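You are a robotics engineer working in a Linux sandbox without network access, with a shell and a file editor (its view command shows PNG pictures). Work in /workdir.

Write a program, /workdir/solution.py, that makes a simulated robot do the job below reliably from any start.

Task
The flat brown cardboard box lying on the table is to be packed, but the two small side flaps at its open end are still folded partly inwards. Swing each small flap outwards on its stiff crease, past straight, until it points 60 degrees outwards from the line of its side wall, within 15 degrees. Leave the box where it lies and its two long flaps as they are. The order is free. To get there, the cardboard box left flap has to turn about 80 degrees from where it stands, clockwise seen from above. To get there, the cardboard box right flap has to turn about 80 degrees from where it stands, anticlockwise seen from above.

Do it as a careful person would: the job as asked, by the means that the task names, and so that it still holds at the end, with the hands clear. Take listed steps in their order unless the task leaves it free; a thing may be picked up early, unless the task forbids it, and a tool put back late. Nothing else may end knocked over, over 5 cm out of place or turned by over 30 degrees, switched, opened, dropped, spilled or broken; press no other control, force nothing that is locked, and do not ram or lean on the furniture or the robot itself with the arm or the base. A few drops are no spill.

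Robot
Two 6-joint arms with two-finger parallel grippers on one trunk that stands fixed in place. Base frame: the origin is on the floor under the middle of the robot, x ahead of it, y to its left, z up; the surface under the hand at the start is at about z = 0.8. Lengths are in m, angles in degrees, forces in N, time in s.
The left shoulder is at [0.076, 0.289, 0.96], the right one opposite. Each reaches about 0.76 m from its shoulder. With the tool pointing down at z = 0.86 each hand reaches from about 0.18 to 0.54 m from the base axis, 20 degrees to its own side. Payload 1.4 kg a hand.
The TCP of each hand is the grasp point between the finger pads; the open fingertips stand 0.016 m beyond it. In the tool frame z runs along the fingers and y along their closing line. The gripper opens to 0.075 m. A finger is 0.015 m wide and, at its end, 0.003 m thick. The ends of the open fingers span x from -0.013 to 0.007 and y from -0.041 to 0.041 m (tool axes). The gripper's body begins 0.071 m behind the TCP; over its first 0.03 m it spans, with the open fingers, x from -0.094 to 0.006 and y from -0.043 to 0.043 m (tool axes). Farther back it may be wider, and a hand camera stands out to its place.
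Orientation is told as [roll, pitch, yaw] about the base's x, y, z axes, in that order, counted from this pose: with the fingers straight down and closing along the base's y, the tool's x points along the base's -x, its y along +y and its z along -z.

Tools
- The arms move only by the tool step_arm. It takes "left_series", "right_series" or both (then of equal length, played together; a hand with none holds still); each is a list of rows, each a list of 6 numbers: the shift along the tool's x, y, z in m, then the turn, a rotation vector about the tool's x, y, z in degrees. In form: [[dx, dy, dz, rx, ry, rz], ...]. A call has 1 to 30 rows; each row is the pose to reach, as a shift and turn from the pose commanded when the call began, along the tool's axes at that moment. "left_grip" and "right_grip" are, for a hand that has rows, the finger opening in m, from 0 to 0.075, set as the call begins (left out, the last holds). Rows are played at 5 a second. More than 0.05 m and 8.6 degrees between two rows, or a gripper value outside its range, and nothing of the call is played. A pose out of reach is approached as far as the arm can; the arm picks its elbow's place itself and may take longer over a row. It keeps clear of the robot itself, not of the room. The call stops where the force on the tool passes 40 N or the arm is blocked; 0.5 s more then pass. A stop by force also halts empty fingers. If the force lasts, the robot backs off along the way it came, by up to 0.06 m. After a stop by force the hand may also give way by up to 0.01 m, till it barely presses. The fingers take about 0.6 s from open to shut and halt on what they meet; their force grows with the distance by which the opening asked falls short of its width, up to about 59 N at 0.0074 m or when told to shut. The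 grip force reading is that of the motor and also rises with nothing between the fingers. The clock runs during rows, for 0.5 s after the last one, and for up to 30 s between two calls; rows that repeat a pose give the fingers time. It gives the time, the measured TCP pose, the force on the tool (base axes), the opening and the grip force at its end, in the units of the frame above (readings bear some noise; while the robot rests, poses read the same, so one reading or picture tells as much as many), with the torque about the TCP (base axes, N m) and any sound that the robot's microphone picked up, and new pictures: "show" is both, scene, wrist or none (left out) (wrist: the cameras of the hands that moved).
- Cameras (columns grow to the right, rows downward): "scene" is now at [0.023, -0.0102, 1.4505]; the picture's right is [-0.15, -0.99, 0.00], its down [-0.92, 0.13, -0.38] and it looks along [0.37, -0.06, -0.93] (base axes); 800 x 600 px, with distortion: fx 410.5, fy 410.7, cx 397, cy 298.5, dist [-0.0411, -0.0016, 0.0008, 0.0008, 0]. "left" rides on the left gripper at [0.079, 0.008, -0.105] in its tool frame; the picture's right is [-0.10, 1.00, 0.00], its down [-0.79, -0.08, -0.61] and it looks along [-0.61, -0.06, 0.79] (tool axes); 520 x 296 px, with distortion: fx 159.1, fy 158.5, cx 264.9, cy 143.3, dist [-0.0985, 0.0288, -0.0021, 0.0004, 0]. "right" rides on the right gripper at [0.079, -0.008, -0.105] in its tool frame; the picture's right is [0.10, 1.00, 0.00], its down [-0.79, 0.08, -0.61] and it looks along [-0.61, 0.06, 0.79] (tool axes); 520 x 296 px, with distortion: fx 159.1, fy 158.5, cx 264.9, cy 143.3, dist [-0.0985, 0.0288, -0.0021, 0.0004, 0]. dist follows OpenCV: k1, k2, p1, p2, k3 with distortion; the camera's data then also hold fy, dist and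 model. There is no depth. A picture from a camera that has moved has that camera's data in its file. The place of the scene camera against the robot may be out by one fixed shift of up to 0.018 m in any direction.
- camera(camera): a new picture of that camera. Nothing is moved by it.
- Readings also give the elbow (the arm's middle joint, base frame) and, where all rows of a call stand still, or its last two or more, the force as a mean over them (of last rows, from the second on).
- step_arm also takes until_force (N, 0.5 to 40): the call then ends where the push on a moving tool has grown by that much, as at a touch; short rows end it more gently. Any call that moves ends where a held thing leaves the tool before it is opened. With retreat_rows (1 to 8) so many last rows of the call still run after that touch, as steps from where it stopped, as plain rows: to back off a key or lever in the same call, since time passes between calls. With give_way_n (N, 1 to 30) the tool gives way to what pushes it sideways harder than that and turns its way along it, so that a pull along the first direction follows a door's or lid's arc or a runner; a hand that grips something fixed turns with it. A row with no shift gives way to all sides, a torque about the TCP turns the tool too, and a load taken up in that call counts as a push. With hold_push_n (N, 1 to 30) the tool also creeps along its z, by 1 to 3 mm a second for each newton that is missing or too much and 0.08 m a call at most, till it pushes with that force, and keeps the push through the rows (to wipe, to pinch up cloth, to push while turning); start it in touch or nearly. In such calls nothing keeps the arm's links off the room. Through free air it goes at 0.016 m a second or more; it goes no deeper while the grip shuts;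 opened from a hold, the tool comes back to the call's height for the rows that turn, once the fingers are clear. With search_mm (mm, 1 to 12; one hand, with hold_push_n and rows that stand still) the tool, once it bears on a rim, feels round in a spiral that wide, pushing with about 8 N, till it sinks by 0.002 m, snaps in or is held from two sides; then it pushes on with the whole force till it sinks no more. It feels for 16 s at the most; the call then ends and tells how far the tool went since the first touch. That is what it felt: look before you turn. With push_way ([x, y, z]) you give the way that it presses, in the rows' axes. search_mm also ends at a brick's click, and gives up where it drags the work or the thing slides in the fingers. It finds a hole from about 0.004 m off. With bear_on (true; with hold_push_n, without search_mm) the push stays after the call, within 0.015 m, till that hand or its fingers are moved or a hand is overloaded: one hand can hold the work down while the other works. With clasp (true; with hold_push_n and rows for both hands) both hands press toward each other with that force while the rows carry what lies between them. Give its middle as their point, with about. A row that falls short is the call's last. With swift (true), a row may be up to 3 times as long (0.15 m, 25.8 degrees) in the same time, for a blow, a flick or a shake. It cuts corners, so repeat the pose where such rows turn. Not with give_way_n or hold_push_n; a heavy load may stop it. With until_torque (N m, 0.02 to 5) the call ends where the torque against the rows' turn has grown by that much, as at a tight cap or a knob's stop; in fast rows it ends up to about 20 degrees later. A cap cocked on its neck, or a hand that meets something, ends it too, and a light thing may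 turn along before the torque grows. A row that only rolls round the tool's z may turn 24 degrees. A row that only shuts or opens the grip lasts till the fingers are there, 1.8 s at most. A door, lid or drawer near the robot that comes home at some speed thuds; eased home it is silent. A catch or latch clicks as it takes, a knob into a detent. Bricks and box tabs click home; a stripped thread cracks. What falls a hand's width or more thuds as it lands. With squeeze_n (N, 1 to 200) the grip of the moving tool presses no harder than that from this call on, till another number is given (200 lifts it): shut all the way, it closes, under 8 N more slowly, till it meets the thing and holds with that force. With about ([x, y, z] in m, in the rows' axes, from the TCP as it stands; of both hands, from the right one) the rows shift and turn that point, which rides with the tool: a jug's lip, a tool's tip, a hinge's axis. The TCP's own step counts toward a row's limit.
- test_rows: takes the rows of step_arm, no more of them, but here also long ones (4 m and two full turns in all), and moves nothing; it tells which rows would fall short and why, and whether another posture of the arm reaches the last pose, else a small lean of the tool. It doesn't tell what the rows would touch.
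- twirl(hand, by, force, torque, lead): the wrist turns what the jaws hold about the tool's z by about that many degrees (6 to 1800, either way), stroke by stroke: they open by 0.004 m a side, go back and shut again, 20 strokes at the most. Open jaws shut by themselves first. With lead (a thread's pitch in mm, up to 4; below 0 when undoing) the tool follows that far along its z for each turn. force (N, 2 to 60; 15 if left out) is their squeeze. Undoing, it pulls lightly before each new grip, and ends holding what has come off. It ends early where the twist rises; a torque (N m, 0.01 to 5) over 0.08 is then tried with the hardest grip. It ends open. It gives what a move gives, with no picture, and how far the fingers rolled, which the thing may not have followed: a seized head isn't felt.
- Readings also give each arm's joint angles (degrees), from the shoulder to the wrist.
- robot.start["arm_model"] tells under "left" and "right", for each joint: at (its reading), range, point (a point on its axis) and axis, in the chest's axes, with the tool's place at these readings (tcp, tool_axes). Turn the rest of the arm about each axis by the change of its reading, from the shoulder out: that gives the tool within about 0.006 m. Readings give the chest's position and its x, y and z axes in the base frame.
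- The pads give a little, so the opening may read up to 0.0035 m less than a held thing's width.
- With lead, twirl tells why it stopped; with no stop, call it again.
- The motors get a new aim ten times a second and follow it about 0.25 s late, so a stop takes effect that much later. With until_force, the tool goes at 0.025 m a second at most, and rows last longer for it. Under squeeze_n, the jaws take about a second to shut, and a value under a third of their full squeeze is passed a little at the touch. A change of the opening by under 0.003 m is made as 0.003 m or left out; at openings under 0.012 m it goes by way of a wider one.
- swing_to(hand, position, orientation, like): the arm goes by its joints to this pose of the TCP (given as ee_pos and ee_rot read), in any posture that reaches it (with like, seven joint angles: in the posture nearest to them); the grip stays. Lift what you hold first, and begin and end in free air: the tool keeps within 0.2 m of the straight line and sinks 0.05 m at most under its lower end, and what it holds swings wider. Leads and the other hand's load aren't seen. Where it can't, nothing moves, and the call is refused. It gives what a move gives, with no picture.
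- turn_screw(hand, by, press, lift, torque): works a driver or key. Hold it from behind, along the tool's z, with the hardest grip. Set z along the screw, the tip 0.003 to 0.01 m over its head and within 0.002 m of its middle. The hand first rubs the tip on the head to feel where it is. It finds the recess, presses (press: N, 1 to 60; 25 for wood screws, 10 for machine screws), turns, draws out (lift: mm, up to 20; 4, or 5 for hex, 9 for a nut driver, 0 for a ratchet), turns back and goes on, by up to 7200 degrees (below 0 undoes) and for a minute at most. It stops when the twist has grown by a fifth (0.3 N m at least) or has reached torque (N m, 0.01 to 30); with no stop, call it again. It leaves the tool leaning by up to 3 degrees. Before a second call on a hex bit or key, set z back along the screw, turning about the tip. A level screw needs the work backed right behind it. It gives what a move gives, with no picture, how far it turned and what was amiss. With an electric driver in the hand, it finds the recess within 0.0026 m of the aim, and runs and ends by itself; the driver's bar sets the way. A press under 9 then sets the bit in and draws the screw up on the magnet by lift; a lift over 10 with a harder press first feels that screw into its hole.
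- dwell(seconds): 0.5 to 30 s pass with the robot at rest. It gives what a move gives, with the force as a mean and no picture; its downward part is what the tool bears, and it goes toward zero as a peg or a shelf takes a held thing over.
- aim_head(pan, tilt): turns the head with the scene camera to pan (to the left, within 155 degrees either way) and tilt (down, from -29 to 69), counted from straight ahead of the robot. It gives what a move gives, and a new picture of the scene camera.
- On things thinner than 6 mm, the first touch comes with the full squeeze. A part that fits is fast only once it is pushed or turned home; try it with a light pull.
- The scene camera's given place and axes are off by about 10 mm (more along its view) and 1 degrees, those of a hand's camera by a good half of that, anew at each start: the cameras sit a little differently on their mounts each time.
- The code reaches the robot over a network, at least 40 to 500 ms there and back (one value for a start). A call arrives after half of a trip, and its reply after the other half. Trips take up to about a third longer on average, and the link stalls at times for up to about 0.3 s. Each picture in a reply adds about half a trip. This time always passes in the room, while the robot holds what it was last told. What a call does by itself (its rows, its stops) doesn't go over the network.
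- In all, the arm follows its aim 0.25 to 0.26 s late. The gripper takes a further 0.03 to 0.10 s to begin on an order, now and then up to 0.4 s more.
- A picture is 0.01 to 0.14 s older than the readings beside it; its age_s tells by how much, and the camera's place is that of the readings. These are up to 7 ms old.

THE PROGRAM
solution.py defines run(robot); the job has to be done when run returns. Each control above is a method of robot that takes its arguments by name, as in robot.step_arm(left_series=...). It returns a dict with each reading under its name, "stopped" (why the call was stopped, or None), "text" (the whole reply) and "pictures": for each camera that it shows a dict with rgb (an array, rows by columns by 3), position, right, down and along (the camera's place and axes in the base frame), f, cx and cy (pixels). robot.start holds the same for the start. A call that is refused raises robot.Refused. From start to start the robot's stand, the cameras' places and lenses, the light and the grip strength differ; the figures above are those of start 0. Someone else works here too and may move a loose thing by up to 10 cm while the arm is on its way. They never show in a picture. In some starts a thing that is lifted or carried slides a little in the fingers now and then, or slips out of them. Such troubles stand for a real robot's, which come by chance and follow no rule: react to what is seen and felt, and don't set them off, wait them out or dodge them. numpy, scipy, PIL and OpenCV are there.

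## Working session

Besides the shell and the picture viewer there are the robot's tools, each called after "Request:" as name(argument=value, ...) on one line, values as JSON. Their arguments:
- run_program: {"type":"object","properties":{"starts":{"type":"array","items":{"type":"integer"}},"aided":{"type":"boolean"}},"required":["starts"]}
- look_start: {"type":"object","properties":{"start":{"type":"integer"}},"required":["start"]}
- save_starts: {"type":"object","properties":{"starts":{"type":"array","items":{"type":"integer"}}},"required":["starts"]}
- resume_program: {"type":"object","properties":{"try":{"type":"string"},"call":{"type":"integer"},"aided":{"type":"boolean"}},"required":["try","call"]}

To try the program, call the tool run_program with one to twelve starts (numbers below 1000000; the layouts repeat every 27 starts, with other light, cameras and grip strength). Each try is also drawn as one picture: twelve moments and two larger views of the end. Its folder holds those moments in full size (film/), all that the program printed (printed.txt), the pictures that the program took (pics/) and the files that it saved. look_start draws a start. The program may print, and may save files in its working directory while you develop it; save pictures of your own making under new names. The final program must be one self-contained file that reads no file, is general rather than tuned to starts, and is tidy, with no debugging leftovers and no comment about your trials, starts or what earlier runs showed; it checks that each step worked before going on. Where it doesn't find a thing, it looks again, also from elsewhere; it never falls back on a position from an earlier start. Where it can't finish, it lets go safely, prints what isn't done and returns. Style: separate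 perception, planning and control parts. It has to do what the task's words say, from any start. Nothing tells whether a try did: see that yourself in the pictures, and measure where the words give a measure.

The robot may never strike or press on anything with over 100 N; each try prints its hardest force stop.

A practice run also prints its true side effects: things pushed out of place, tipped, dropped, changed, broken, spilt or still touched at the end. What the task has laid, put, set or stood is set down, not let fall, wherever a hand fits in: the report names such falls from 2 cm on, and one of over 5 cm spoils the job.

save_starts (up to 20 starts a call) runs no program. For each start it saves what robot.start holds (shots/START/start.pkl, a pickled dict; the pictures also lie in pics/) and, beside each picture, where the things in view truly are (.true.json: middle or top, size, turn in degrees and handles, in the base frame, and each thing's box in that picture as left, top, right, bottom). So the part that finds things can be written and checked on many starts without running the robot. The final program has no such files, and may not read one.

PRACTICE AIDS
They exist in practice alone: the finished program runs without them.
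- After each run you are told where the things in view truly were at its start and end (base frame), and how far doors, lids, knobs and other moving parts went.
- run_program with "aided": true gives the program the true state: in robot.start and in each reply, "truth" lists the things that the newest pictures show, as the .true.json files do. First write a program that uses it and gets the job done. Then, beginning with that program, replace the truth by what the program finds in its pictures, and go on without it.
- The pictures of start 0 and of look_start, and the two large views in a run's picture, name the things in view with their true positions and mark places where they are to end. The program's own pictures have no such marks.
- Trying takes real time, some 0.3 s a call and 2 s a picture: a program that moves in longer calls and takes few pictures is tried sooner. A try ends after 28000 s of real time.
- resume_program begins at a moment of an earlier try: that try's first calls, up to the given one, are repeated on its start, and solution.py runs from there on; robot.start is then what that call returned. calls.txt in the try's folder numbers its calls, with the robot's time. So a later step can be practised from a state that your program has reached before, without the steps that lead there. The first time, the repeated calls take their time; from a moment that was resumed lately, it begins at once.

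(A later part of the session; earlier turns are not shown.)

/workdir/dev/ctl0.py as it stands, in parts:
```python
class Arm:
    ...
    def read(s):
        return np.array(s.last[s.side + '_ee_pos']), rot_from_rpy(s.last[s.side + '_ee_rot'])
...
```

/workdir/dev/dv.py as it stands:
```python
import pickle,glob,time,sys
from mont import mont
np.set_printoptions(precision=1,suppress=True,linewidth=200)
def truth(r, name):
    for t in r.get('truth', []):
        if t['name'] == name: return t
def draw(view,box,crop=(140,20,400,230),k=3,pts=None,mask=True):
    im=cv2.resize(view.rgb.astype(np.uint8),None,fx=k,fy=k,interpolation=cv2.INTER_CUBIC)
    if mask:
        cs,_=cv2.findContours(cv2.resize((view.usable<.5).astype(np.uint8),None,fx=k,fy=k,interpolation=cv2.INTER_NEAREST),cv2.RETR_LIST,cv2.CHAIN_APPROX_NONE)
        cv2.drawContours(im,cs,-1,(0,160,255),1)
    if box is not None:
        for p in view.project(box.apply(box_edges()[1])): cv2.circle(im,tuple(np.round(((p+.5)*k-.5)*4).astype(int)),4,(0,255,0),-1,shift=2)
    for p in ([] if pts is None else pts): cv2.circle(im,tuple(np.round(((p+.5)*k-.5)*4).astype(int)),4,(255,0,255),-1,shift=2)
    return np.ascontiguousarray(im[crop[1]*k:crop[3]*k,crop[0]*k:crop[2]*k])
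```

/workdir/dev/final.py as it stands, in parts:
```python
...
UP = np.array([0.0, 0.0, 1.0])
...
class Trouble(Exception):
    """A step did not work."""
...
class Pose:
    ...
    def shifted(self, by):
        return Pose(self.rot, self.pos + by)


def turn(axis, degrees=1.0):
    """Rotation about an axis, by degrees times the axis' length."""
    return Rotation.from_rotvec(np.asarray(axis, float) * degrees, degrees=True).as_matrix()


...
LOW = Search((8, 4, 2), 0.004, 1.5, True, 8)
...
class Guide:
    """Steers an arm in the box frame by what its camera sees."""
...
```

```bash
cd /workdir/dev; wc -l final.py e8.py; cat final.py
```

```text
  658 final.py
   25 e8.py
  683 total
"""Swing the two small side flaps of a flat cardboard box outwards.

The head camera finds the box. The open right hand then rolls on its side, slips
its lower finger between the long flaps and sweeps each small flap outwards. The
hand camera guides the finger and measures the flap's angle afterwards.

Lengths are in metres, angles in degrees.
Box frame: the origin is on the table, midway between the small flaps' creases;
x points out of the open end, z up. side is +1 or -1, the sign of a flap's y.
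A place is (out of the open end, outwards from the side wall, up), counted from
the foot of a small flap's crease.
"""
from collections import namedtuple

import cv2
import numpy as np
from scipy.ndimage import gaussian_filter1d
from scipy.optimize import least_squares
from scipy.spatial import ConvexHull
from scipy.spatial.transform import Rotation

FLAPS = {"left": -1, "right": 1}
GOAL_ANGLE, ANGLE_TOLERANCE = 60, 9     # tighter than asked, to allow for measuring error

TABLE_Z = 0.8
BOX_LENGTH, BOX_HALF_WIDTH, BOX_HEIGHT = 0.4185, 0.134, 0.038
CREASE_X = 0.0025                       # dark line between the top and its long flap
LIP_X, LIP_Z = 0.0214, 0.0393           # free edge of the upper long flap
HINGE_Y = 0.1325                        # creases of the small flaps
FLAP_LENGTH, FLAP_THICKNESS = 0.018, 0.0024
FLAP_BOTTOM, FLAP_TOP = 0.0065, 0.032

OPENING = 0.075
FINGERTIP = np.array([0.005, 0.0393, 0.016])    # of the +y finger, as the hand camera sees it
CORNER_AHEAD, CORNER_ASIDE = 0.0024, 0.0011     # the finger's pushing corner, from that tip

UP = np.array([0.0, 0.0, 1.0])
TOOL_DOWN = np.diag([-1.0, 1.0, -1.0])


class Trouble(Exception):
    """A step did not work."""


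# --------------------------------------------------------------------------
# Geometry
# --------------------------------------------------------------------------

class Pose:
    """A rigid placement: axes as the columns of rot, origin at pos."""

    def __init__(self, rot, pos=(0, 0, 0)):
        self.rot, self.pos = np.asarray(rot, float), np.asarray(pos, float)

    def __matmul__(self, other):
        return Pose(self.rot @ other.rot, self.apply(other.pos))

    def apply(self, points):
        return np.asarray(points) @ self.rot.T + self.pos

    def inverse(self):
        return Pose(self.rot.T, -self.pos @ self.rot)

    def shifted(self, by):
        return Pose(self.rot, self.pos + by)


def turn(axis, degrees=1.0):
    """Rotation about an axis, by degrees times the axis' length."""
    return Rotation.from_rotvec(np.asarray(axis, float) * degrees, degrees=True).as_matrix()


def turn_vector(rot):
    return Rotation.from_matrix(rot).as_rotvec(degrees=True)


def between(start, end, count):
    """count points spread evenly over a segment, without its ends."""
    return np.linspace(start, end, 2 * count + 1)[1::2]


def fingertip(side):
    """Tip, in the tool frame, of the finger that is the lower one at this side's flap."""
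    return FINGERTIP * [1, side, 1]


# --------------------------------------------------------------------------
# Perception
# --------------------------------------------------------------------------

class View:
    """One picture with its lens and its pose in the base frame."""

    def __init__(self, picture):
        self.rgb = np.asarray(picture["rgb"], np.float32)
        axes = np.column_stack([picture["right"], picture["down"], picture["along"]])
        self.pose = Pose(Rotation.from_matrix(axes).as_matrix(), picture["position"])
        self.focal = np.array([picture["f"], picture.get("fy", picture["f"])], float)
        self.centre = np.array([picture["cx"], picture["cy"]], float)
        self.lens = np.asarray(picture.get("dist", np.zeros(5)), float)
        self.usable = np.ones(self.rgb.shape[:2], np.float32)

    def project(self, points):
        local = self.pose.inverse().apply(points)
        flat = local[..., :2] / np.maximum(local[..., 2:], 1e-3)
        flat /= np.maximum(1.0, np.linalg.norm(flat, axis=-1, keepdims=True) / 2.4)
        x, y = flat[..., 0], flat[..., 1]
        k1, k2, p1, p2, k3 = self.lens
        r2 = x * x + y * y
        gain = 1 + r2 * (k1 + r2 * (k2 + r2 * k3))
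        bent = np.stack([x * gain + 2 * p1 * x * y + p2 * (r2 + 2 * x * x),
                         y * gain + p1 * (r2 + 2 * y * y) + 2 * p2 * x * y], axis=-1)
        return bent * self.focal + self.centre

    def hide(self, corners):
        """Mark what a convex body covers in the picture as unusable."""
        hull = cv2.convexHull(np.round(self.project(corners)).astype(np.int32))
        cv2.fillConvexPoly(self.usable, hull, 0.0)
        cv2.polylines(self.usable, [hull], True, 0.0, 4)

    def shows(self, pixels):
        return sample(self.usable, pixels) > 0.99


def hand_view(picture, tool, mount):
    """A hand camera picture, placed by the camera's mount, with the gripper masked out."""
    view = View(picture)
    view.pose = tool @ mount
    finger = np.array([[0.006, 0.0375, 0.016], [0.006, 0.041, 0.016], [-0.005, 0.0375, 0.016],
                       [0.006, 0.0375, -0.064], [0.006, 0.062, -0.06], [-0.07, 0.0375, -0.064]])
    for side in (-1, 1):
        view.hide(tool.apply(finger * [1, side, 1]))
    view.hide(tool.apply([[x, y, z] for x in (-0.075, 0.006) for y in (-0.06, 0.06)
                          for z in (-0.064, -0.13)]))
    return view


def sample(image, pixels):
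    """The image's values at an array of pixel places; zero outside."""
    pixels = np.asarray(pixels, np.float32)
    values = cv2.remap(image, pixels.reshape(-1, pixels.shape[-2], 2), None, cv2.INTER_LINEAR)
    return values.reshape(pixels.shape[:-1] + image.shape[2:])


def shades(rgb):
    """Log brightness, redness and yellowness."""
    red, green, blue = np.moveaxis(np.log(np.asarray(rgb, np.float32) + 6), -1, 0)
    return np.stack([green, red - green, green - blue], axis=-1)


def likeness(rgb, colour, spread=(0.35, 0.09, 0.14)):
    """1 where the picture has this colour, falling to 0 away from it."""
    away = (shades(rgb) - shades(colour)) / np.float32(spread)
    return np.exp(-0.5 * np.sum(away ** 2, axis=-1) ** 2)


def is_brown(colour):
    brightness, redness, yellowness = shades(colour)
    return brightness > 4.2 and 0.03 < redness < 0.5 and 0.15 < yellowness < 0.7


def cardboard_mask(view, box):
    """Where the picture has the colour of the box's top; None if no brown top lies there."""
    grid = np.stack(np.meshgrid(np.linspace(-0.3, -0.04, 14), np.linspace(-0.1, 0.1, 14),
                                [BOX_HEIGHT]), axis=-1).reshape(-1, 3)
    pixels = view.project(box.apply(grid))
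    colours = sample(view.rgb, pixels)[view.shows(pixels)]
    if len(colours) < 15 or not is_brown(np.median(colours, axis=0)):
        return None
    alike = likeness(cv2.GaussianBlur(view.rgb, (0, 0), 0.7), np.median(colours, axis=0))
    return cv2.morphologyEx(alike, cv2.MORPH_CLOSE, np.ones((7, 7), np.uint8))


def box_edges():
    """Points along the edges of the box's top: their names, positions and outward directions."""
    lines = [("lip", [LIP_X, -0.125, LIP_Z], [LIP_X, 0.125, LIP_Z], [1, 0, 0], 40),
             ("crease", [CREASE_X, -0.125, BOX_HEIGHT], [CREASE_X, 0.125, BOX_HEIGHT],
              [1, 0, 0], 40),
             ("end", [-BOX_LENGTH, -0.125, BOX_HEIGHT], [-BOX_LENGTH, 0.125, BOX_HEIGHT],
              [-1, 0, 0], 20)]
    for name, side in FLAPS.items():
        near, middle, far = ([x, side * BOX_HALF_WIDTH, BOX_HEIGHT]
                             for x in (-0.005, -0.12, 0.01 - BOX_LENGTH))
        lines += [(name, near, middle, [0, side, 0], 18), (name, middle, far, [0, side, 0], 22)]
    names, starts, ends, outward, counts = zip(*lines)
    return (np.repeat(names, counts), np.concatenate(list(map(between, starts, ends, counts))),
            np.repeat(outward, counts, axis=0))


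EDGE_NAMES, EDGE_POINTS, EDGE_OUTWARD = box_edges()
AT_OPEN_END = np.isin(EDGE_NAMES, ("lip", "crease"))


def project_edges(view, box):
    """Pixel, unit tangent and outward unit normal of each edge point in a picture."""
    pixels = view.project(box.apply(EDGE_POINTS))
    tangent = view.project(box.apply(EDGE_POINTS + 1e-3 * np.cross(UP, EDGE_OUTWARD))) - pixels
    tangent /= np.maximum(np.linalg.norm(tangent, axis=-1, keepdims=True), 1e-9)
    normal = tangent[:, ::-1] * [1, -1]
    outward = view.project(box.apply(EDGE_POINTS + 1e-3 * EDGE_OUTWARD)) - pixels
    return pixels, tangent, normal * np.where(np.sum(normal * outward, axis=1) < 0, -1, 1)[:, None]


def search_edges(view, box, cardboard, reach):
    """Look across each edge, within reach pixels, for where it really runs.

    Returns the pixels found, the edges' normals, and which of the finds are good.
    """
    pixels, tangent, normal = project_edges(view, box)
    offsets = np.arange(-reach - 4, reach + 4.1, 0.5)
    lines = pixels[:, None] + offsets[:, None] * normal[:, None]
    rgb = np.mean([sample(view.rgb, lines + k * tangent[:, None]) for k in (-1, 0, 1)], axis=0)
    rim = np.linalg.norm(gaussian_filter1d(rgb, 1.2, axis=1, order=1), axis=-1)
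    dark_line = gaussian_filter1d(rgb.sum(axis=-1), 2.0, axis=1, order=2)
    crease = EDGE_NAMES == "crease"
    response = np.where(crease[:, None], dark_line, rim)

    inside, outside = (np.roll(sample(cardboard, lines), k, axis=1) for k in (6, -6))
    colour_fits = inside * np.where(crease[:, None], outside, 1 - outside)
    if reach > 4:                       # from afar, other dark lines could pass for the crease
        colour_fits[crease] = 0
    else:                               # the hand's shadow may darken the long flap
        colour_fits[AT_OPEN_END] = np.maximum(colour_fits[AT_OPEN_END], 0.4)
    score = response * colour_fits * np.exp(-0.5 * (offsets / reach) ** 2)
    score *= np.abs(offsets) <= reach
    score *= response >= np.maximum(np.roll(response, 1, axis=1), np.roll(response, -1, axis=1))

    rows, best = np.arange(len(pixels)), np.clip(np.argmax(score, axis=1), 1, len(offsets) - 2)
    before, at, after = (response[rows, best + k] for k in (-1, 0, 1))
    shift = offsets[best] + 0.25 * (before - after) / np.minimum(before - 2 * at + after, -1e-6)
    found = pixels + shift[:, None] * normal
    good = (score[rows, best] > 1.0) & view.shows(found) & view.shows(found + 3 * normal)
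    return found, normal, good


# reaches: pixels searched, from coarse to fine; slack, turn_slack: likely errors of the guess;
# keep_range: keep the guessed distance to the lip, which a low camera can hardly judge;
# open_end: how many points of lip and crease have to match.
Search = namedtuple("Search", "reaches slack turn_slack keep_range open_end")
FROM_HEAD = Search((16, 8, 4, 2), 0.02, 1.5, False, 50)
WIDE = Search((36, 20, 10, 5, 3, 2), 0.025, 4.0, False, 15)
NEAR = Search((18, 9, 4, 2), 0.008, 1.5, False, 15)
LOW = Search((8, 4, 2), 0.004, 1.5, True, 8)

Fit = namedtuple("Fit", "box share")


def fit_box(view, guess, search):
    """Fit the box's edges to a picture, or return None if it doesn't show the box there."""
    cardboard = cardboard_mask(view, guess)
    if cardboard is None:
        return None
    eye = guess.inverse().apply(view.pose.pos)
    sight = np.array([LIP_X - eye[0], 0, LIP_Z - eye[2]])
    freedom = np.eye(3) - search.keep_range * np.outer(sight, sight) / (sight @ sight)

    def moved(change):
        rot = turn(change[3:], search.turn_slack)
        return guess @ Pose(rot, eye - rot @ eye + search.slack * freedom @ change[:3])

    def misses(change, found, normal):
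        return np.sum((view.project(moved(change).apply(EDGE_POINTS)) - found) * normal, axis=1)

    def cost(change, found, normal, good, softness):
        miss = misses(change, found, normal)[good] / softness
        return np.r_[np.sign(miss) * np.sqrt(np.log1p(miss ** 2)), 1.5 * change]

    change = np.zeros(6)
    for reach in search.reaches:
        found, normal, good = search_edges(view, moved(change), cardboard, reach)
        if good.sum() < 30:
            return None
        change = least_squares(cost, change, args=(found, normal, good, 0.12 * reach),
                               max_nfev=30).x

    matched = good & (np.abs(misses(change, found, normal)) < 1.0)
    in_sight = view.shows(view.project(moved(change).apply(EDGE_POINTS)))
    share = matched.sum() / max(in_sight.sum(), 1)
    if share < 0.7 or matched[AT_OPEN_END].sum() < search.open_end:
        return None
    return Fit(moved(change), share)


def top_rectangles(view):
    """Yield the centre and long direction of each plain brown patch of the box's size."""
    step = 0.003
    x, y = np.meshgrid(np.arange(0.05, 1.2, step), np.arange(-0.7, 0.8, step))
    plane = np.stack([x, y, np.full_like(x, TABLE_Z + BOX_HEIGHT)], axis=-1)
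    plan = cv2.GaussianBlur(sample(view.rgb, view.project(plane)), (0, 0), 0.8)
    smooth = cv2.blur(plan, (15, 15))
    done = np.zeros(x.shape, bool)
    for row, col in np.ndindex(x.shape[0] // 20, x.shape[1] // 20):
        seed = (20 * row + 10, 20 * col + 10)
        if done[seed] or not is_brown(smooth[seed]):
            continue
        alike = (likeness(plan, smooth[seed], (0.25, 0.06, 0.09)) > 0.5).astype(np.uint8)
        alike = cv2.morphologyEx(alike, cv2.MORPH_OPEN, np.ones((9, 9), np.uint8))
        if not alike[seed]:
            continue
        labels = cv2.connectedComponents(alike)[1]
        patch = labels == labels[seed]
        centre, size, angle = cv2.minAreaRect(cv2.findNonZero(patch.astype(np.uint8)))
        width, length = sorted(np.array(size) * step)
        if (abs(width - 2 * BOX_HALF_WIDTH) < 0.03 and abs(length - BOX_LENGTH) < 0.05
                and patch.sum() > 0.75 * size[0] * size[1]):
            done |= patch
            yield plane[0, 0] + np.r_[centre, 0] * step, angle + (90 if size[0] < size[1] else 0)


def find_box(view):
    """The box's pose in a head camera picture, or None. The open end is the one with a crease."""
    fits = []
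    for centre, angle in top_rectangles(view):
        for rot in (turn(UP, angle), turn(UP, angle + 180)):
            guess = Pose(rot, centre + rot @ [BOX_LENGTH / 2, 0, -BOX_HEIGHT])
            fits.append(fit_box(view, guess, FROM_HEAD))
    if not any(fits):
        return None
    box = max(filter(None, fits), key=lambda fit: fit.share).box
    yaw = np.degrees(np.arctan2(box.rot[1, 0], box.rot[0, 0]))
    return Pose(turn(UP, yaw), [*box.pos[:2], TABLE_Z])


def find_fingertip(view, tool, side):
    """Pixel of an open finger's tip, which has to be seen against the cardboard; or None."""
    tip, root = view.project(tool.apply(fingertip(side) + [[0, 0, 0], [-0.006, 0.001 * side, -0.02]]))
    ahead = (tip - root) / np.linalg.norm(tip - root)
    across = ahead[::-1] * [1, -1]
    red = view.rgb[..., 0]

    # Roughly: a dark wedge that ends inside a bright ring.
    candidates = tip + np.mgrid[-32:33, -32:33].reshape(2, -1).T
    wedge = np.outer(-np.arange(3, 16, 2), ahead)
    angles = np.radians(np.arange(-120, 121, 20))
    ring = np.outer(np.cos(angles), ahead) + np.outer(np.sin(angles), across)
    dark = sample(red, candidates[:, None] + wedge).mean(axis=1)
    around = sample(red, candidates[:, None] + np.r_[3.5 * ring, 6 * ring])
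    best = np.argmax(around.mean(axis=1) - dark)
    finger, card = dark[best], np.median(around[best])
    if finger > 0.6 * card or np.percentile(around[best], 15) < 0.75 * card:
        return None

    # Finely: the end of the dark shape in an enlarged cut-out.
    a, b = np.meshgrid(np.arange(-6, 5, 0.125), np.arange(-6, 6.1, 0.125))
    close_up = sample(red, candidates[best] + a[..., None] * ahead + b[..., None] * across)
    labels = cv2.connectedComponents((close_up < (finger + card) / 2).astype(np.uint8))[1]
    label = labels[len(labels) // 2, 0]
    if label == 0:
        return None
    end = a[labels == label].max()
    return candidates[best] + end * ahead + b[(labels == label) & (a > end - 2.5)].mean() * across


def find_mount(view, tool):
    """The hand camera's true pose in the tool frame, told by both fingertips; or None."""
    seen = [find_fingertip(view, tool, side) for side in (-1, 1)]
    if any(pixel is None for pixel in seen):
        return None
    tips = np.array([fingertip(-1), fingertip(1)])
    fit = least_squares(lambda error: (view.project(tool.apply(tips - error)) - seen).ravel(),
                        np.zeros(3), x_scale=0.01)
    if np.abs(fit.fun).max() > 2.5 or np.linalg.norm(fit.x) > 0.035:
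        return None
    return (tool.inverse() @ view.pose).shifted(fit.x)


def outline_strength(view, box, side, angle):
    """How clearly a picture shows the outline that a small flap has at this angle."""
    slab = [[x, y, z] for x in (0, FLAP_LENGTH) for y in (-FLAP_THICKNESS / 2, FLAP_THICKNESS / 2)
            for z in (FLAP_BOTTOM, FLAP_TOP)]
    corners = Pose(turn(UP, side * angle), [0, side * HINGE_Y, 0]).apply(slab)
    pixels = view.project(box.apply(corners))
    ring = ConvexHull(pixels).vertices
    strength = 0.0
    for first, second in zip(ring, np.roll(ring, 1)):
        points = between(corners[first], corners[second], 12)
        normal = (pixels[second] - pixels[first])[::-1] * [1, -1]
        length = np.linalg.norm(normal)
        line, normal = view.project(box.apply(points)), normal / length
        step = shades(sample(view.rgb, line + normal)) - shades(sample(view.rgb, line - normal))
        contrast = np.sqrt(np.linalg.norm(step * [1, 2, 2], axis=-1))
        strength += length * np.mean(contrast * (side * points[:, 1] > BOX_HALF_WIDTH + 0.002))
    return strength


def flap_angle(view, box, side):
    """Angle of a small flap seen from above, or None if none sticks out beside the box."""
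    angles = np.arange(10, 91, 2)
    strengths = [outline_strength(view, box, side, angle) for angle in angles]
    return int(angles[np.argmax(strengths)]) if max(strengths) > 1.45 * np.median(strengths) else None


# --------------------------------------------------------------------------
# Planning
# --------------------------------------------------------------------------

PARKED = {"left": Pose(TOOL_DOWN, [0.22, 0.42, 1.0]), "right": Pose(TOOL_DOWN, [0.24, -0.36, 1.0])}
HEAD_AIMS = [(5, 55), (20, 48), (-15, 55), (5, 66), (5, 40)]

# Tool pose in the box frame over the open end, midway between the rolls for the two flaps.
OVERVIEW = Pose(turn(UP, 180) @ turn([0, -1, 0], 36) @ TOOL_DOWN, [0.035, 0.0, 0.115])
OVERVIEW_SHIFTS = [(0, 0, 0), (0, 0, -0.02), (0.01, 0.02, -0.01), (0.01, -0.02, -0.01)]

HOOK_PITCH, HOOK_YAW = 35, 15           # the finger slopes down into the box and aims outwards
SLOT_Z = 0.017                          # height of the fingertip between the long flaps
LEVERS = (0.013, 0.01, 0.007)           # from the crease to the finger, sweep after sweep
SWEEP_ANGLES = (-20, 5, 30, 50, GOAL_ANGLE + 10)    # a little beyond, as arm and box give
MAX_SLIDE = 0.018

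# Places of the lower fingertip.
ARRIVAL = (-0.01, -0.055, 0.1)
POISED = (0.07, -0.02, 0.078)
WAY_DOWN = [(0.048, -0.02, 0.03), (0.033, -0.02, 0.021)]
ABOVE = [(-0.04, -0.045, 0.075), (-0.03, -0.058, 0.07)]     # the camera looks down on the flap


def hook_pose(side, place):
    """Tool pose in the box frame that puts the lower fingertip at a place by a small flap.

    The finger's straight edge and the camera face outwards.
    """
    level = np.array([[0, 0, -1], [side, 0, 0], [0, -side, 0]])
    rot = turn([0, -1, 0], HOOK_PITCH) @ turn(UP, -side * HOOK_YAW) @ level
    tip = [place[0], side * (HINGE_Y + place[1]), place[2]]
    return Pose(rot, tip - rot @ fingertip(side))


def tip_place(side, hand):
    """Place of the lower fingertip, for a tool pose in the box frame."""
    x, y, z = hand.apply(fingertip(side))
    return np.array([x, side * y - HINGE_Y, z])


def touch_place(angle, lever):
    """Place at which the finger touches the inner face of a flap that stands at this angle."""
    contact = turn(UP, angle) @ [lever, -FLAP_THICKNESS / 2 - CORNER_ASIDE, SLOT_Z]
    return contact + [CORNER_AHEAD, 0, 0]


def sweep_places(lever):
    """The place at which the finger enters, and those along which it swings the flap.

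    The finger never draws back on the way, since the joints' friction would make it bob.
    """
    places = np.array([touch_place(angle, lever) for angle in SWEEP_ANGLES])
    places[:, 0] = np.minimum.accumulate(places[:, 0])
    return places[0] - [0, 0.01, 0], places


def way_out(place):
    """Places that lead from the opened flap out from between the long flaps."""
    return [(place[0] + 0.005, place[1] - 0.003, SLOT_Z + 0.003),
            (0.034, place[1] - 0.012, SLOT_Z + 0.005)]


def path_rows(start, poses, step, turn_step=7.0):
    """Poses along a path through the given ones, no more than a step apart."""
    rows = []
    for goal in poses:
        shift, spin = goal.pos - start.pos, turn_vector(start.rot.T @ goal.rot)
        count = int(np.ceil(max(np.linalg.norm(shift) / step, np.linalg.norm(spin) / turn_step, 1)))
        rows += [Pose(start.rot @ turn(spin, share), start.pos + share * shift)
                 for share in np.arange(1, count + 1) / count]
        start = goal
    return rows


# --------------------------------------------------------------------------
# Control
# --------------------------------------------------------------------------

class Arm:
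    """One arm. Each move counts from the measured pose, which makes up for the arm's lag."""

    def __init__(self, robot, name):
        self.robot, self.name, self.reply = robot, name, robot.start

    @property
    def pose(self):
        rot = Rotation.from_euler("xyz", self.reply[self.name + "_ee_rot"], degrees=True)
        return Pose(rot.as_matrix() @ TOOL_DOWN, self.reply[self.name + "_ee_pos"])

    def play(self, rows, **options):
        try:
            self.reply = self.robot.step_arm(**{self.name + "_series": rows,
                                                self.name + "_grip": OPENING}, **options)
        except self.robot.Refused as refusal:
            raise Trouble(f"a move of the {self.name} arm was refused: {refusal}") from refusal
        if self.reply["stopped"]:
            raise Trouble(f"the {self.name} arm was stopped: {self.reply['stopped']}")

    def follow(self, poses, step=0.03, tolerance=0.035):
        """Go through base frame poses, step metres a row."""
        origin = self.pose
        path = path_rows(origin, poses, step)
        while path:
            part, path = path[:30], path[30:]
            rows = [origin.inverse() @ pose for pose in part]
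            self.play([[*row.pos.tolist(), *turn_vector(row.rot).tolist()] for row in rows])
            origin = part[-1]
        if np.linalg.norm(self.pose.pos - origin.pos) > tolerance:
            raise Trouble(f"the {self.name} arm fell short of its aim")

    def picture(self):
        self.play([[0.0] * 6], show="wrist")
        return self.reply["pictures"][self.name]

    def park(self):
        self.follow([PARKED[self.name]], tolerance=0.06)


class Guide:
    """Steers an arm in the box frame by what its camera sees."""

    def __init__(self, arm, box):
        self.arm = arm
        self.box = box                  # level pose of the box, in the arm's readings
        self.skew = Pose(np.eye(3))     # how the hand is turned against its reading
        self.mount = None               # the camera's pose on the hand

    @property
    def hand(self):
        """The tool's pose in the box frame."""
        return self.box.inverse() @ self.arm.pose @ self.skew

    def go(self, hands, **options):
        self.arm.follow([self.box @ hand @ self.skew.inverse() for hand in hands], **options)

    def creep(self, side, place, stride=0.004):
        """Bring the lower fingertip to a place, with a fresh reading for each stride."""
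        start = tip_place(side, self.hand)
        count = max(1, int(np.ceil(np.linalg.norm(place - start) / stride)))
        pace = {"step": stride / 2, "tolerance": 0.015}
        for goal in np.linspace(start, place, count + 1)[1:]:
            self.go([hook_pose(side, goal)], **pace)
        for _ in range(3):
            if np.abs(tip_place(side, self.hand) - place).max() < 0.0012:
                break
            self.go([hook_pose(side, place)], **pace)

    def look(self, search):
        """Correct the hand's pose in the box frame by a picture; return it and the box in it."""
        picture = self.arm.picture()
        tool = self.arm.pose @ self.skew
        view = hand_view(picture, tool, self.mount or self.arm.pose.inverse() @ View(picture).pose)
        fit = fit_box(view, self.box, search)
        if fit is None:
            raise Trouble("the hand camera does not see the box where it was")
        seen = fit.box.inverse() @ tool
        if np.linalg.norm(seen.pos - self.hand.pos) > 2.5 * search.slack:
            raise Trouble("the box has moved")
        self.box = Pose(self.box.rot, tool.pos - self.box.rot @ seen.pos)
        self.skew = Pose(self.arm.pose.rot.T @ self.box.rot @ seen.rot)
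        return view, fit.box

    def find_own_fingers(self):
        """Learn where the camera sits on the hand, from the fingertips over the cardboard."""
        for shift in OVERVIEW_SHIFTS:
            self.go([OVERVIEW.shifted(shift)])
            self.mount = find_mount(View(self.arm.picture()), self.arm.pose)
            if self.mount:
                return
        raise Trouble("the hand camera does not make out the fingertips")

    def withdraw(self):
        """Draw the finger out of the box if it may be in it, rise and park the arm."""
        if self.hand.pos[2] < 0.09:
            clear = self.hand.shifted([0.045, 0, 0.012])
            self.go([clear], step=0.004)
            self.go([clear.shifted([0, 0, 0.07])])
        self.go([OVERVIEW], tolerance=0.1)
        self.arm.park()


def locate_box(robot):
    for pan, tilt in HEAD_AIMS:
        box = find_box(View(robot.aim_head(pan=pan, tilt=tilt)["pictures"]["scene"]))
        if box:
            return box
    raise Trouble("the head camera does not see the box")


def sweep_flap(guide, side, lever):
    """Slip the finger in behind a small flap, swing the flap out and leave again."""
    entry, arc = sweep_places(lever)
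    guide.go([hook_pose(side, POISED)], step=0.02)
    guide.look(NEAR)
    for place, stride in zip([*WAY_DOWN, entry], (0.015, 0.005, 0.004)):
        guide.creep(side, place, stride)
        guide.look(LOW)

    rest = guide.box.pos
    for place in [*arc, arc[-1]]:
        if np.linalg.norm((tip_place(side, guide.hand) - arc[-1])[:2]) < 0.002:
            break
        guide.creep(side, place)
        guide.look(LOW)
        if np.linalg.norm(guide.box.pos - rest) > MAX_SLIDE:
            raise Trouble("the box slides along with the finger")

    for place in way_out(tip_place(side, guide.hand)):
        guide.creep(side, place)
    guide.go([hook_pose(side, WAY_DOWN[0]), hook_pose(side, POISED)], step=0.01)


def measure_flap(guide, side):
    """A small flap's angle as seen from above, or None if it doesn't stick out."""
    for place in ABOVE:
        guide.go([hook_pose(side, place)], step=0.02)
        angle = flap_angle(*guide.look(NEAR), side)
        if angle is not None:
            return angle
    return None


def open_flap(guide, side):
    """Sweep a small flap until it is seen at the goal angle, and return that angle."""
    guide.go([OVERVIEW])
    guide.look(WIDE)
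    if guide.mount is None:
        guide.find_own_fingers()
        guide.look(WIDE)
    guide.go([hook_pose(side, ARRIVAL)])
    guide.look(WIDE)
    for lever in LEVERS:
        sweep_flap(guide, side, lever)
        angle = measure_flap(guide, side)
        if angle is not None and abs(angle - GOAL_ANGLE) <= ANGLE_TOLERANCE:
            return angle
    raise Trouble("the flap is not seen at the goal angle")


def open_flaps(robot, arm, waiting):
    """Find the box, open the waiting flaps and strike them off; end with the arm parked."""
    guide = Guide(arm, locate_box(robot))
    try:
        for name in list(waiting):
            angle = open_flap(guide, FLAPS[name])
            waiting.remove(name)
            print(f"The {name} flap points {angle} degrees outwards.")
    finally:
        guide.withdraw()


def run(robot):
    left, right = Arm(robot, "left"), Arm(robot, "right")
    waiting = list(FLAPS)
    for _ in range(4):
        try:
            left.park()
            right.park()
            open_flaps(robot, right, waiting)
        except Trouble as trouble:
            print(f"Setback: {trouble}.")
            waiting.reverse()
        if not waiting:
            return
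    print("Not done: " + " and ".join(f"the {name} flap" for name in waiting) + ".")
```

```bash
cd /workdir/dev; cat e8.py; cat t22.py; ls /workdir; ls /workdir/tries 2>/dev/null | tail
```

```text
import pickle
LOG=[]; _look=Guide.look; _run=run; _play=Arm.play; _init=Guide.__init__; CUR={}
_P=lambda p:(p.rot,p.pos)
def _i(self,*a): _init(self,*a); CUR['g']=self
def _l(self,search):
    before=_P(self.hand); h=self.hand; s=0 if abs(h.rot[2,1])<.5 else (1 if h.rot[2,1]<0 else -1)
    p=tip_place(s,h)
    name='O' if s==0 else 'S1' if search is WIDE else ('A' if p[0]>0 else 'I2') if search is NEAR else 'V2' if p[0]>.04 else 'V3' if p[0]>.025 else 'V4' if p[1]<-.012 else 'C'
    try: out=_look(self,search)
    except Trouble: LOG.append(((s,name+'!'),self.arm.reply,dict(fail=_P(self.box),skew=_P(self.skew),mount=self.mount and _P(self.mount)))); raise
    mount=(self.box@Pose(*before)).inverse()@out[0].pose
    LOG.append(((s,name),self.arm.reply,dict(box=_P(self.box),skew=_P(self.skew),mount=_P(self.mount or mount),before=before,hand=_P(self.hand),share=CUR['share'])))
    return out
_fit=fit_box
def fit_box(*a):
    f=_fit(*a); CUR['share']=f and f.share; return f
def _p(self,*a,**k):
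    _play(self,*a,**k)
    if 'g' in CUR: LOG.append((('step',''),{k:v for k,v in self.reply.items() if k not in('pictures','text')},dict(hand0=_P(CUR['g'].hand))))
Guide.look=_l; Arm.play=_p; Guide.__init__=_i
def run(robot):
    try: _run(robot)
    finally: pickle.dump(LOG,open('log.pkl','wb'))
exec(open('final.py').read())
import pickle,glob,sys
exec(open('dv.py').read()); 
def tool_pose(r,h): return Pose(Rotation.from_euler('xyz',r[h+'_ee_rot'],degrees=True).as_matrix()@TOOL_DOWN,r[h+'_ee_pos'])
exec('def true_box'+open('t15.py').read().split('def true_box')[1].split('if __name__')[0])
for d in sorted(glob.glob('../runs/%s_start*'%sys.argv[1])):
    L=pickle.load(open(d+'/log.pkl','rb')); s=0; zs=[]; inn={}; sh={}; off={}; tb0=None; mv=[]; F=0
    for tag,r,kw in L:
        if tag[0]=='step':
            F=max(F,np.linalg.norm(r['right_ft_force']))
            if s:
                p=tip_place(s,Pose(*kw['hand0']))*1e3
                if p[0]<26 and p[2]<45: zs.append(p)
        if 'fail' in kw: print('   FAILED LOOK',tag)
        if 'box' not in kw: continue
        s=tag[0]; tb=true_box(r); tb0=tb0 or tb
        est=tip_place(s or 1,Pose(*kw['hand']))*1e3
        inn.setdefault(tag[1],[]).append(est-tip_place(s or 1,Pose(*kw['before']))*1e3); sh.setdefault(tag[1],[]).append(kw['share'])
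        if tb and s and tag[1] in('S1','A','V4','I2'): off.setdefault(s,[]).append((est-tip_place(s,tb.inverse()@tool_pose(r,'right'))*1e3)[0])
        if tb and tag[1]=='I2': mv.append(I((tb0.inverse()@tb).pos[:2]*1e3))
    zs=np.array(zs); print(d[8:],'z %.1f..%.1f'%(zs[:,2].min(),zs[:,2].max()),'lip %.1f'%(36-zs[:,2]-(21.4-zs[:,0])*.73).min(),'umin %.1f'%zs[:,0].min(),'F %.0f'%F,'| inn',' '.join('%s:%d'%(k,np.linalg.norm(v,axis=1).max()) for k,v in inn.items()),'| sh',' '.join('%.2f'%min(v) for v in sh.values()),*(['| uoff',[I(v) for v in off.values()],mv] if off else []))
dev
pics
runs
shots
solution.py
start0
```

```bash
cd /workdir/dev; cat final.py e8.py > ../solution.py; python -c "import ast;ast.parse(open('../solution.py').read())"; ls ../runs | tail -5
```

```text
010_start6
010_start7
011_start10
011_start8
011_start9
```

Request:
run_program(starts=[11,12,13], aided=true)

```text
start 11: the program ran to its end; ended at 160 s after 121 calls; force stops 0; side effects: none; picture: runs/012_start11/film.png
truly, at the start (base frame, m): cardboard box left flap middle [0.357, 0.102, 0.819], turned to -20.0 degrees (shut -90.0, open 60.0); cardboard box back flap middle [0.445, 0.007, 0.837], turned to 4.0 degrees (shut -90.0, open 60.0); cardboard box front flap middle [0.445, 0.007, 0.802], turned to -0.9 degrees (shut -90.0, open 60.0); tumbler middle [0.506, -0.244, 0.846], turned -135.0 degrees; cardboard box middle [0.602, 0.164, 0.819], turned -45.0 degrees; cereal bowl middle [0.644, -0.177, 0.834], turned -135.0 degrees; kitchen timer dial middle [0.594, -0.339, 0.848], turned to 0.0 degrees (shut 0.0, open 355.0); kitchen timer middle [0.594, -0.339, 0.817], turned -135.0 degrees
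truly, at the end (base frame, m): cardboard box left flap middle [0.354, 0.11, 0.819], turned to 60.0 degrees (shut -90.0, open 60.0); cardboard box right flap middle [0.553, -0.086, 0.819], turned to 60.0 degrees (shut -90.0, open 60.0); tumbler middle [0.506, -0.244, 0.846], turned -135.0 degrees; kitchen timer dial middle [0.594, -0.339, 0.848], turned to 0.0 degrees (shut 0.0, open 355.0); kitchen timer middle [0.594, -0.339, 0.817], turned -135.0 degrees
truly, parts that move: cardboard box left flap turns from -90 (shut) to 60 (open) degrees: -20 at the start, -20 to 60 on the way, 60 at the end; cardboard box back flap turns from -90 (shut) to 60 (open) degrees: 4 at the start, 3.7 to 4 on the way, 3.7 at the end; cardboard box front flap turns from -90 (shut) to 60 (open) degrees: -0.9 at the start, -0.9 to -0.6 on the way, -0.6 at the end; kitchen timer dial turns from 0 (shut) to 355 (open) degrees: 0 at the start, 0 to 0 on the way, 0 at the end; cutlery drawer slides from 0 (shut) to 330 (open) mm: 0 at the start, 0 to 0 on the way, 0 at the end; cardboard box right flap turns from -90 (shut) to 60 (open) degrees: -20 at the start, -20 to 60 on the way, 60 at the end
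The left flap points 58 degrees outwards.
The right flap points 60 degrees outwards.

start 12: the program ran to its end; ended at 150 s after 124 calls; force stops 0; side effects: none; picture: runs/012_start12/film.png
truly, at the start (base frame, m): cardboard box left flap middle [0.322, 0.066, 0.819], turned to -20.0 degrees (shut -90.0, open 60.0); cardboard box back flap middle [0.41, -0.028, 0.837], turned to 4.0 degrees (shut -90.0, open 60.0); tumbler middle [0.47, -0.279, 0.846], turned -135.0 degrees; cardboard box front flap middle [0.41, -0.028, 0.802], turned to -0.9 degrees (shut -90.0, open 60.0); cardboard box middle [0.567, 0.128, 0.819], turned -45.0 degrees; cereal bowl middle [0.608, -0.212, 0.834], turned -135.0 degrees; kitchen timer dial middle [0.559, -0.375, 0.848], turned to 0.0 degrees (shut 0.0, open 355.0); kitchen timer middle [0.559, -0.375, 0.817], turned -135.0 degrees; lid middle [0.728, -0.375, 0.859], turned -45.0 degrees; food box middle [0.728, -0.375, 0.83], turned -45.0 degrees
truly, at the end (base frame, m): cardboard box left flap middle [0.319, 0.079, 0.819], turned to 60.0 degrees (shut -90.0, open 60.0); cardboard box right flap middle [0.516, -0.118, 0.819], turned to 60.0 degrees (shut -90.0, open 60.0); tumbler middle [0.47, -0.279, 0.846], turned -135.0 degrees; kitchen timer dial middle [0.559, -0.375, 0.848], turned to 0.0 degrees (shut 0.0, open 355.0); kitchen timer middle [0.559, -0.375, 0.817], turned -135.0 degrees; cardboard box back flap middle [0.412, -0.025, 0.836], turned to 3.6 degrees (shut -90.0, open 60.0); cardboard box front flap middle [0.412, -0.025, 0.802], turned to -0.5 degrees (shut -90.0, open 60.0); cereal bowl middle [0.608, -0.212, 0.834], turned -135.0 degrees
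truly, parts that move: cardboard box left flap turns from -90 (shut) to 60 (open) degrees: -20 at the start, -20 to 60 on the way, 60 at the end; cardboard box back flap turns from -90 (shut) to 60 (open) degrees: 4 at the start, 3.6 to 4 on the way, 3.6 at the end; cardboard box front flap turns from -90 (shut) to 60 (open) degrees: -0.9 at the start, -0.9 to -0.5 on the way, -0.5 at the end; kitchen timer dial turns from 0 (shut) to 355 (open) degrees: 0 at the start, 0 to 0 on the way, 0 at the end; cardboard box right flap turns from -90 (shut) to 60 (open) degrees: -20 at the start, -20 to 60 on the way, 60 at the end
The left flap points 58 degrees outwards.
The right flap points 60 degrees outwards.

start 13: the program ran to its end; ended at 179 s after 131 calls; force stops 0; side effects: none; picture: runs/012_start13/film.png
truly, at the start (base frame, m): cardboard box left flap middle [0.393, 0.137, 0.819], turned to -20.0 degrees (shut -90.0, open 60.0); cardboard box back flap middle [0.481, 0.042, 0.837], turned to 4.0 degrees (shut -90.0, open 60.0); cardboard box front flap middle [0.481, 0.042, 0.802], turned to -0.9 degrees (shut -90.0, open 60.0); tumbler middle [0.541, -0.208, 0.846], turned -135.0 degrees; cereal bowl middle [0.679, -0.141, 0.834], turned -135.0 degrees; kitchen timer dial middle [0.629, -0.304, 0.848], turned to 0.0 degrees (shut 0.0, open 355.0); kitchen timer middle [0.629, -0.304, 0.817], turned -135.0 degrees; cardboard box middle [0.637, 0.199, 0.819], turned -45.0 degrees
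truly, at the end (base frame, m): cardboard box left flap middle [0.388, 0.153, 0.819], turned to 60.0 degrees (shut -90.0, open 60.0); cardboard box right flap middle [0.583, -0.046, 0.819], turned to 60.0 degrees (shut -90.0, open 60.0); tumbler middle [0.541, -0.208, 0.846], turned -135.0 degrees; kitchen timer dial middle [0.629, -0.304, 0.848], turned to 0.0 degrees (shut 0.0, open 355.0); kitchen timer middle [0.629, -0.304, 0.817], turned -135.0 degrees
truly, parts that move: cardboard box left flap turns from -90 (shut) to 60 (open) degrees: -20 at the start, -20 to 60 on the way, 60 at the end; cardboard box back flap turns from -90 (shut) to 60 (open) degrees: 4 at the start, 3.5 to 4 on the way, 3.5 at the end; cardboard box front flap turns from -90 (shut) to 60 (open) degrees: -0.9 at the start, -0.9 to -0.4 on the way, -0.4 at the end; kitchen timer dial turns from 0 (shut) to 355 (open) degrees: 0 at the start, 0 to 0 on the way, 0 at the end; cardboard box right flap turns from -90 (shut) to 60 (open) degrees: -20 at the start, -20 to 60 on the way, 60 at the end; cutlery drawer slides from 0 (shut) to 330 (open) mm: 0 at the start, 0 to 0 on the way, 0 at the end
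The left flap points 58 degrees outwards.
The right flap points 60 degrees outwards.
```

```bash
cd /workdir/dev; python t22.py 012
```

```text
012_start11 z 11.0..22.8 lip 9.0 umin 8.3 F 10 | inn O:23 S1:11 A:5 V2:1 V3:0 V4:2 C:1 I2:6 | sh 0.98 0.98 0.86 0.93 0.95 0.94 0.94 0.93 | uoff ['   1   -3   -3    0', '   4    3    4    4'] ['   0    0', '  -1    2']
012_start12 z 14.5..21.8 lip 8.5 umin 7.9 F 8 | inn O:17 S1:7 A:3 V2:2 V3:0 V4:0 C:2 I2:7 | sh 0.99 0.95 0.97 0.98 0.96 0.93 0.96 0.93 | uoff ['   6    5    6    5', '   1    1    1    2'] ['  -2   -5', '  -3   -1']
012_start13 z 11.8..22.5 lip 4.7 umin 7.5 F 9 | inn O:37 S1:7 A:3 V2:0 V3:1 V4:1 C:5 I2:9 | sh 0.97 0.98 0.92 0.98 0.99 0.95 0.96 0.94 | uoff ['   6    6    6    5', '   3    2    2    2'] ['  -3   -6', '  -3   -4']
```

View /workdir/runs/012_start13/film.png

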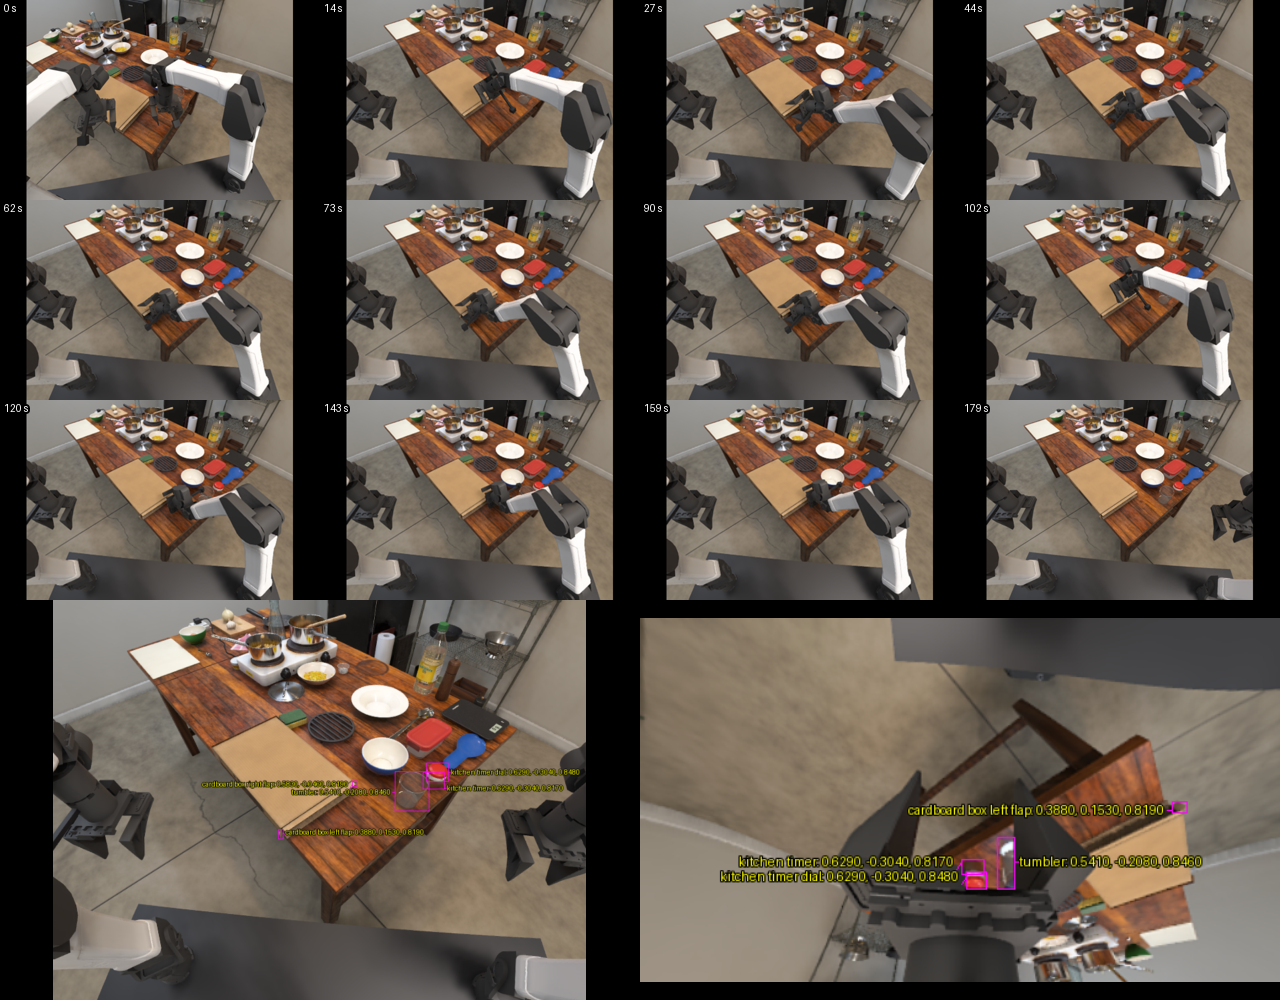

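```bash
cd /workdir/dev; cat > e9.py <<'EOF'

N={'loc':0,'sweep':0,'low':0}
_loc=locate_box; _sw=sweep_flap; _lk=Guide.look
def locate_box(robot):
    b=_loc(robot); N['loc']+=1
    if N['loc']==1:
        a=(robot.start['right_ee_pos'][0]*1e4*37)%360
        d=turn(UP,a)@[0.085,0,0]; print('shifted by',d.round(3)); return b.shifted(d)
    return b
def sweep_flap(g,side,lever):
    N['sweep']+=1
    if N['sweep']==2: lever=0.026
    print('sweep',side,lever,'t',g.arm.reply['t'])
    _sw(g,side,lever)
def _l2(self,search):
    if search is LOW:
        N['low']+=1
        if N['low']==5: raise Trouble('injected')
    return _lk(self,search)
Guide.look=_l2
_mf=measure_flap
def measure_flap(g,s):
    a=_mf(g,s); print('measured',s,a); return a
EOF
cat final.py e8.py e9.py > ../solution.py
```

```text
(no output)
```

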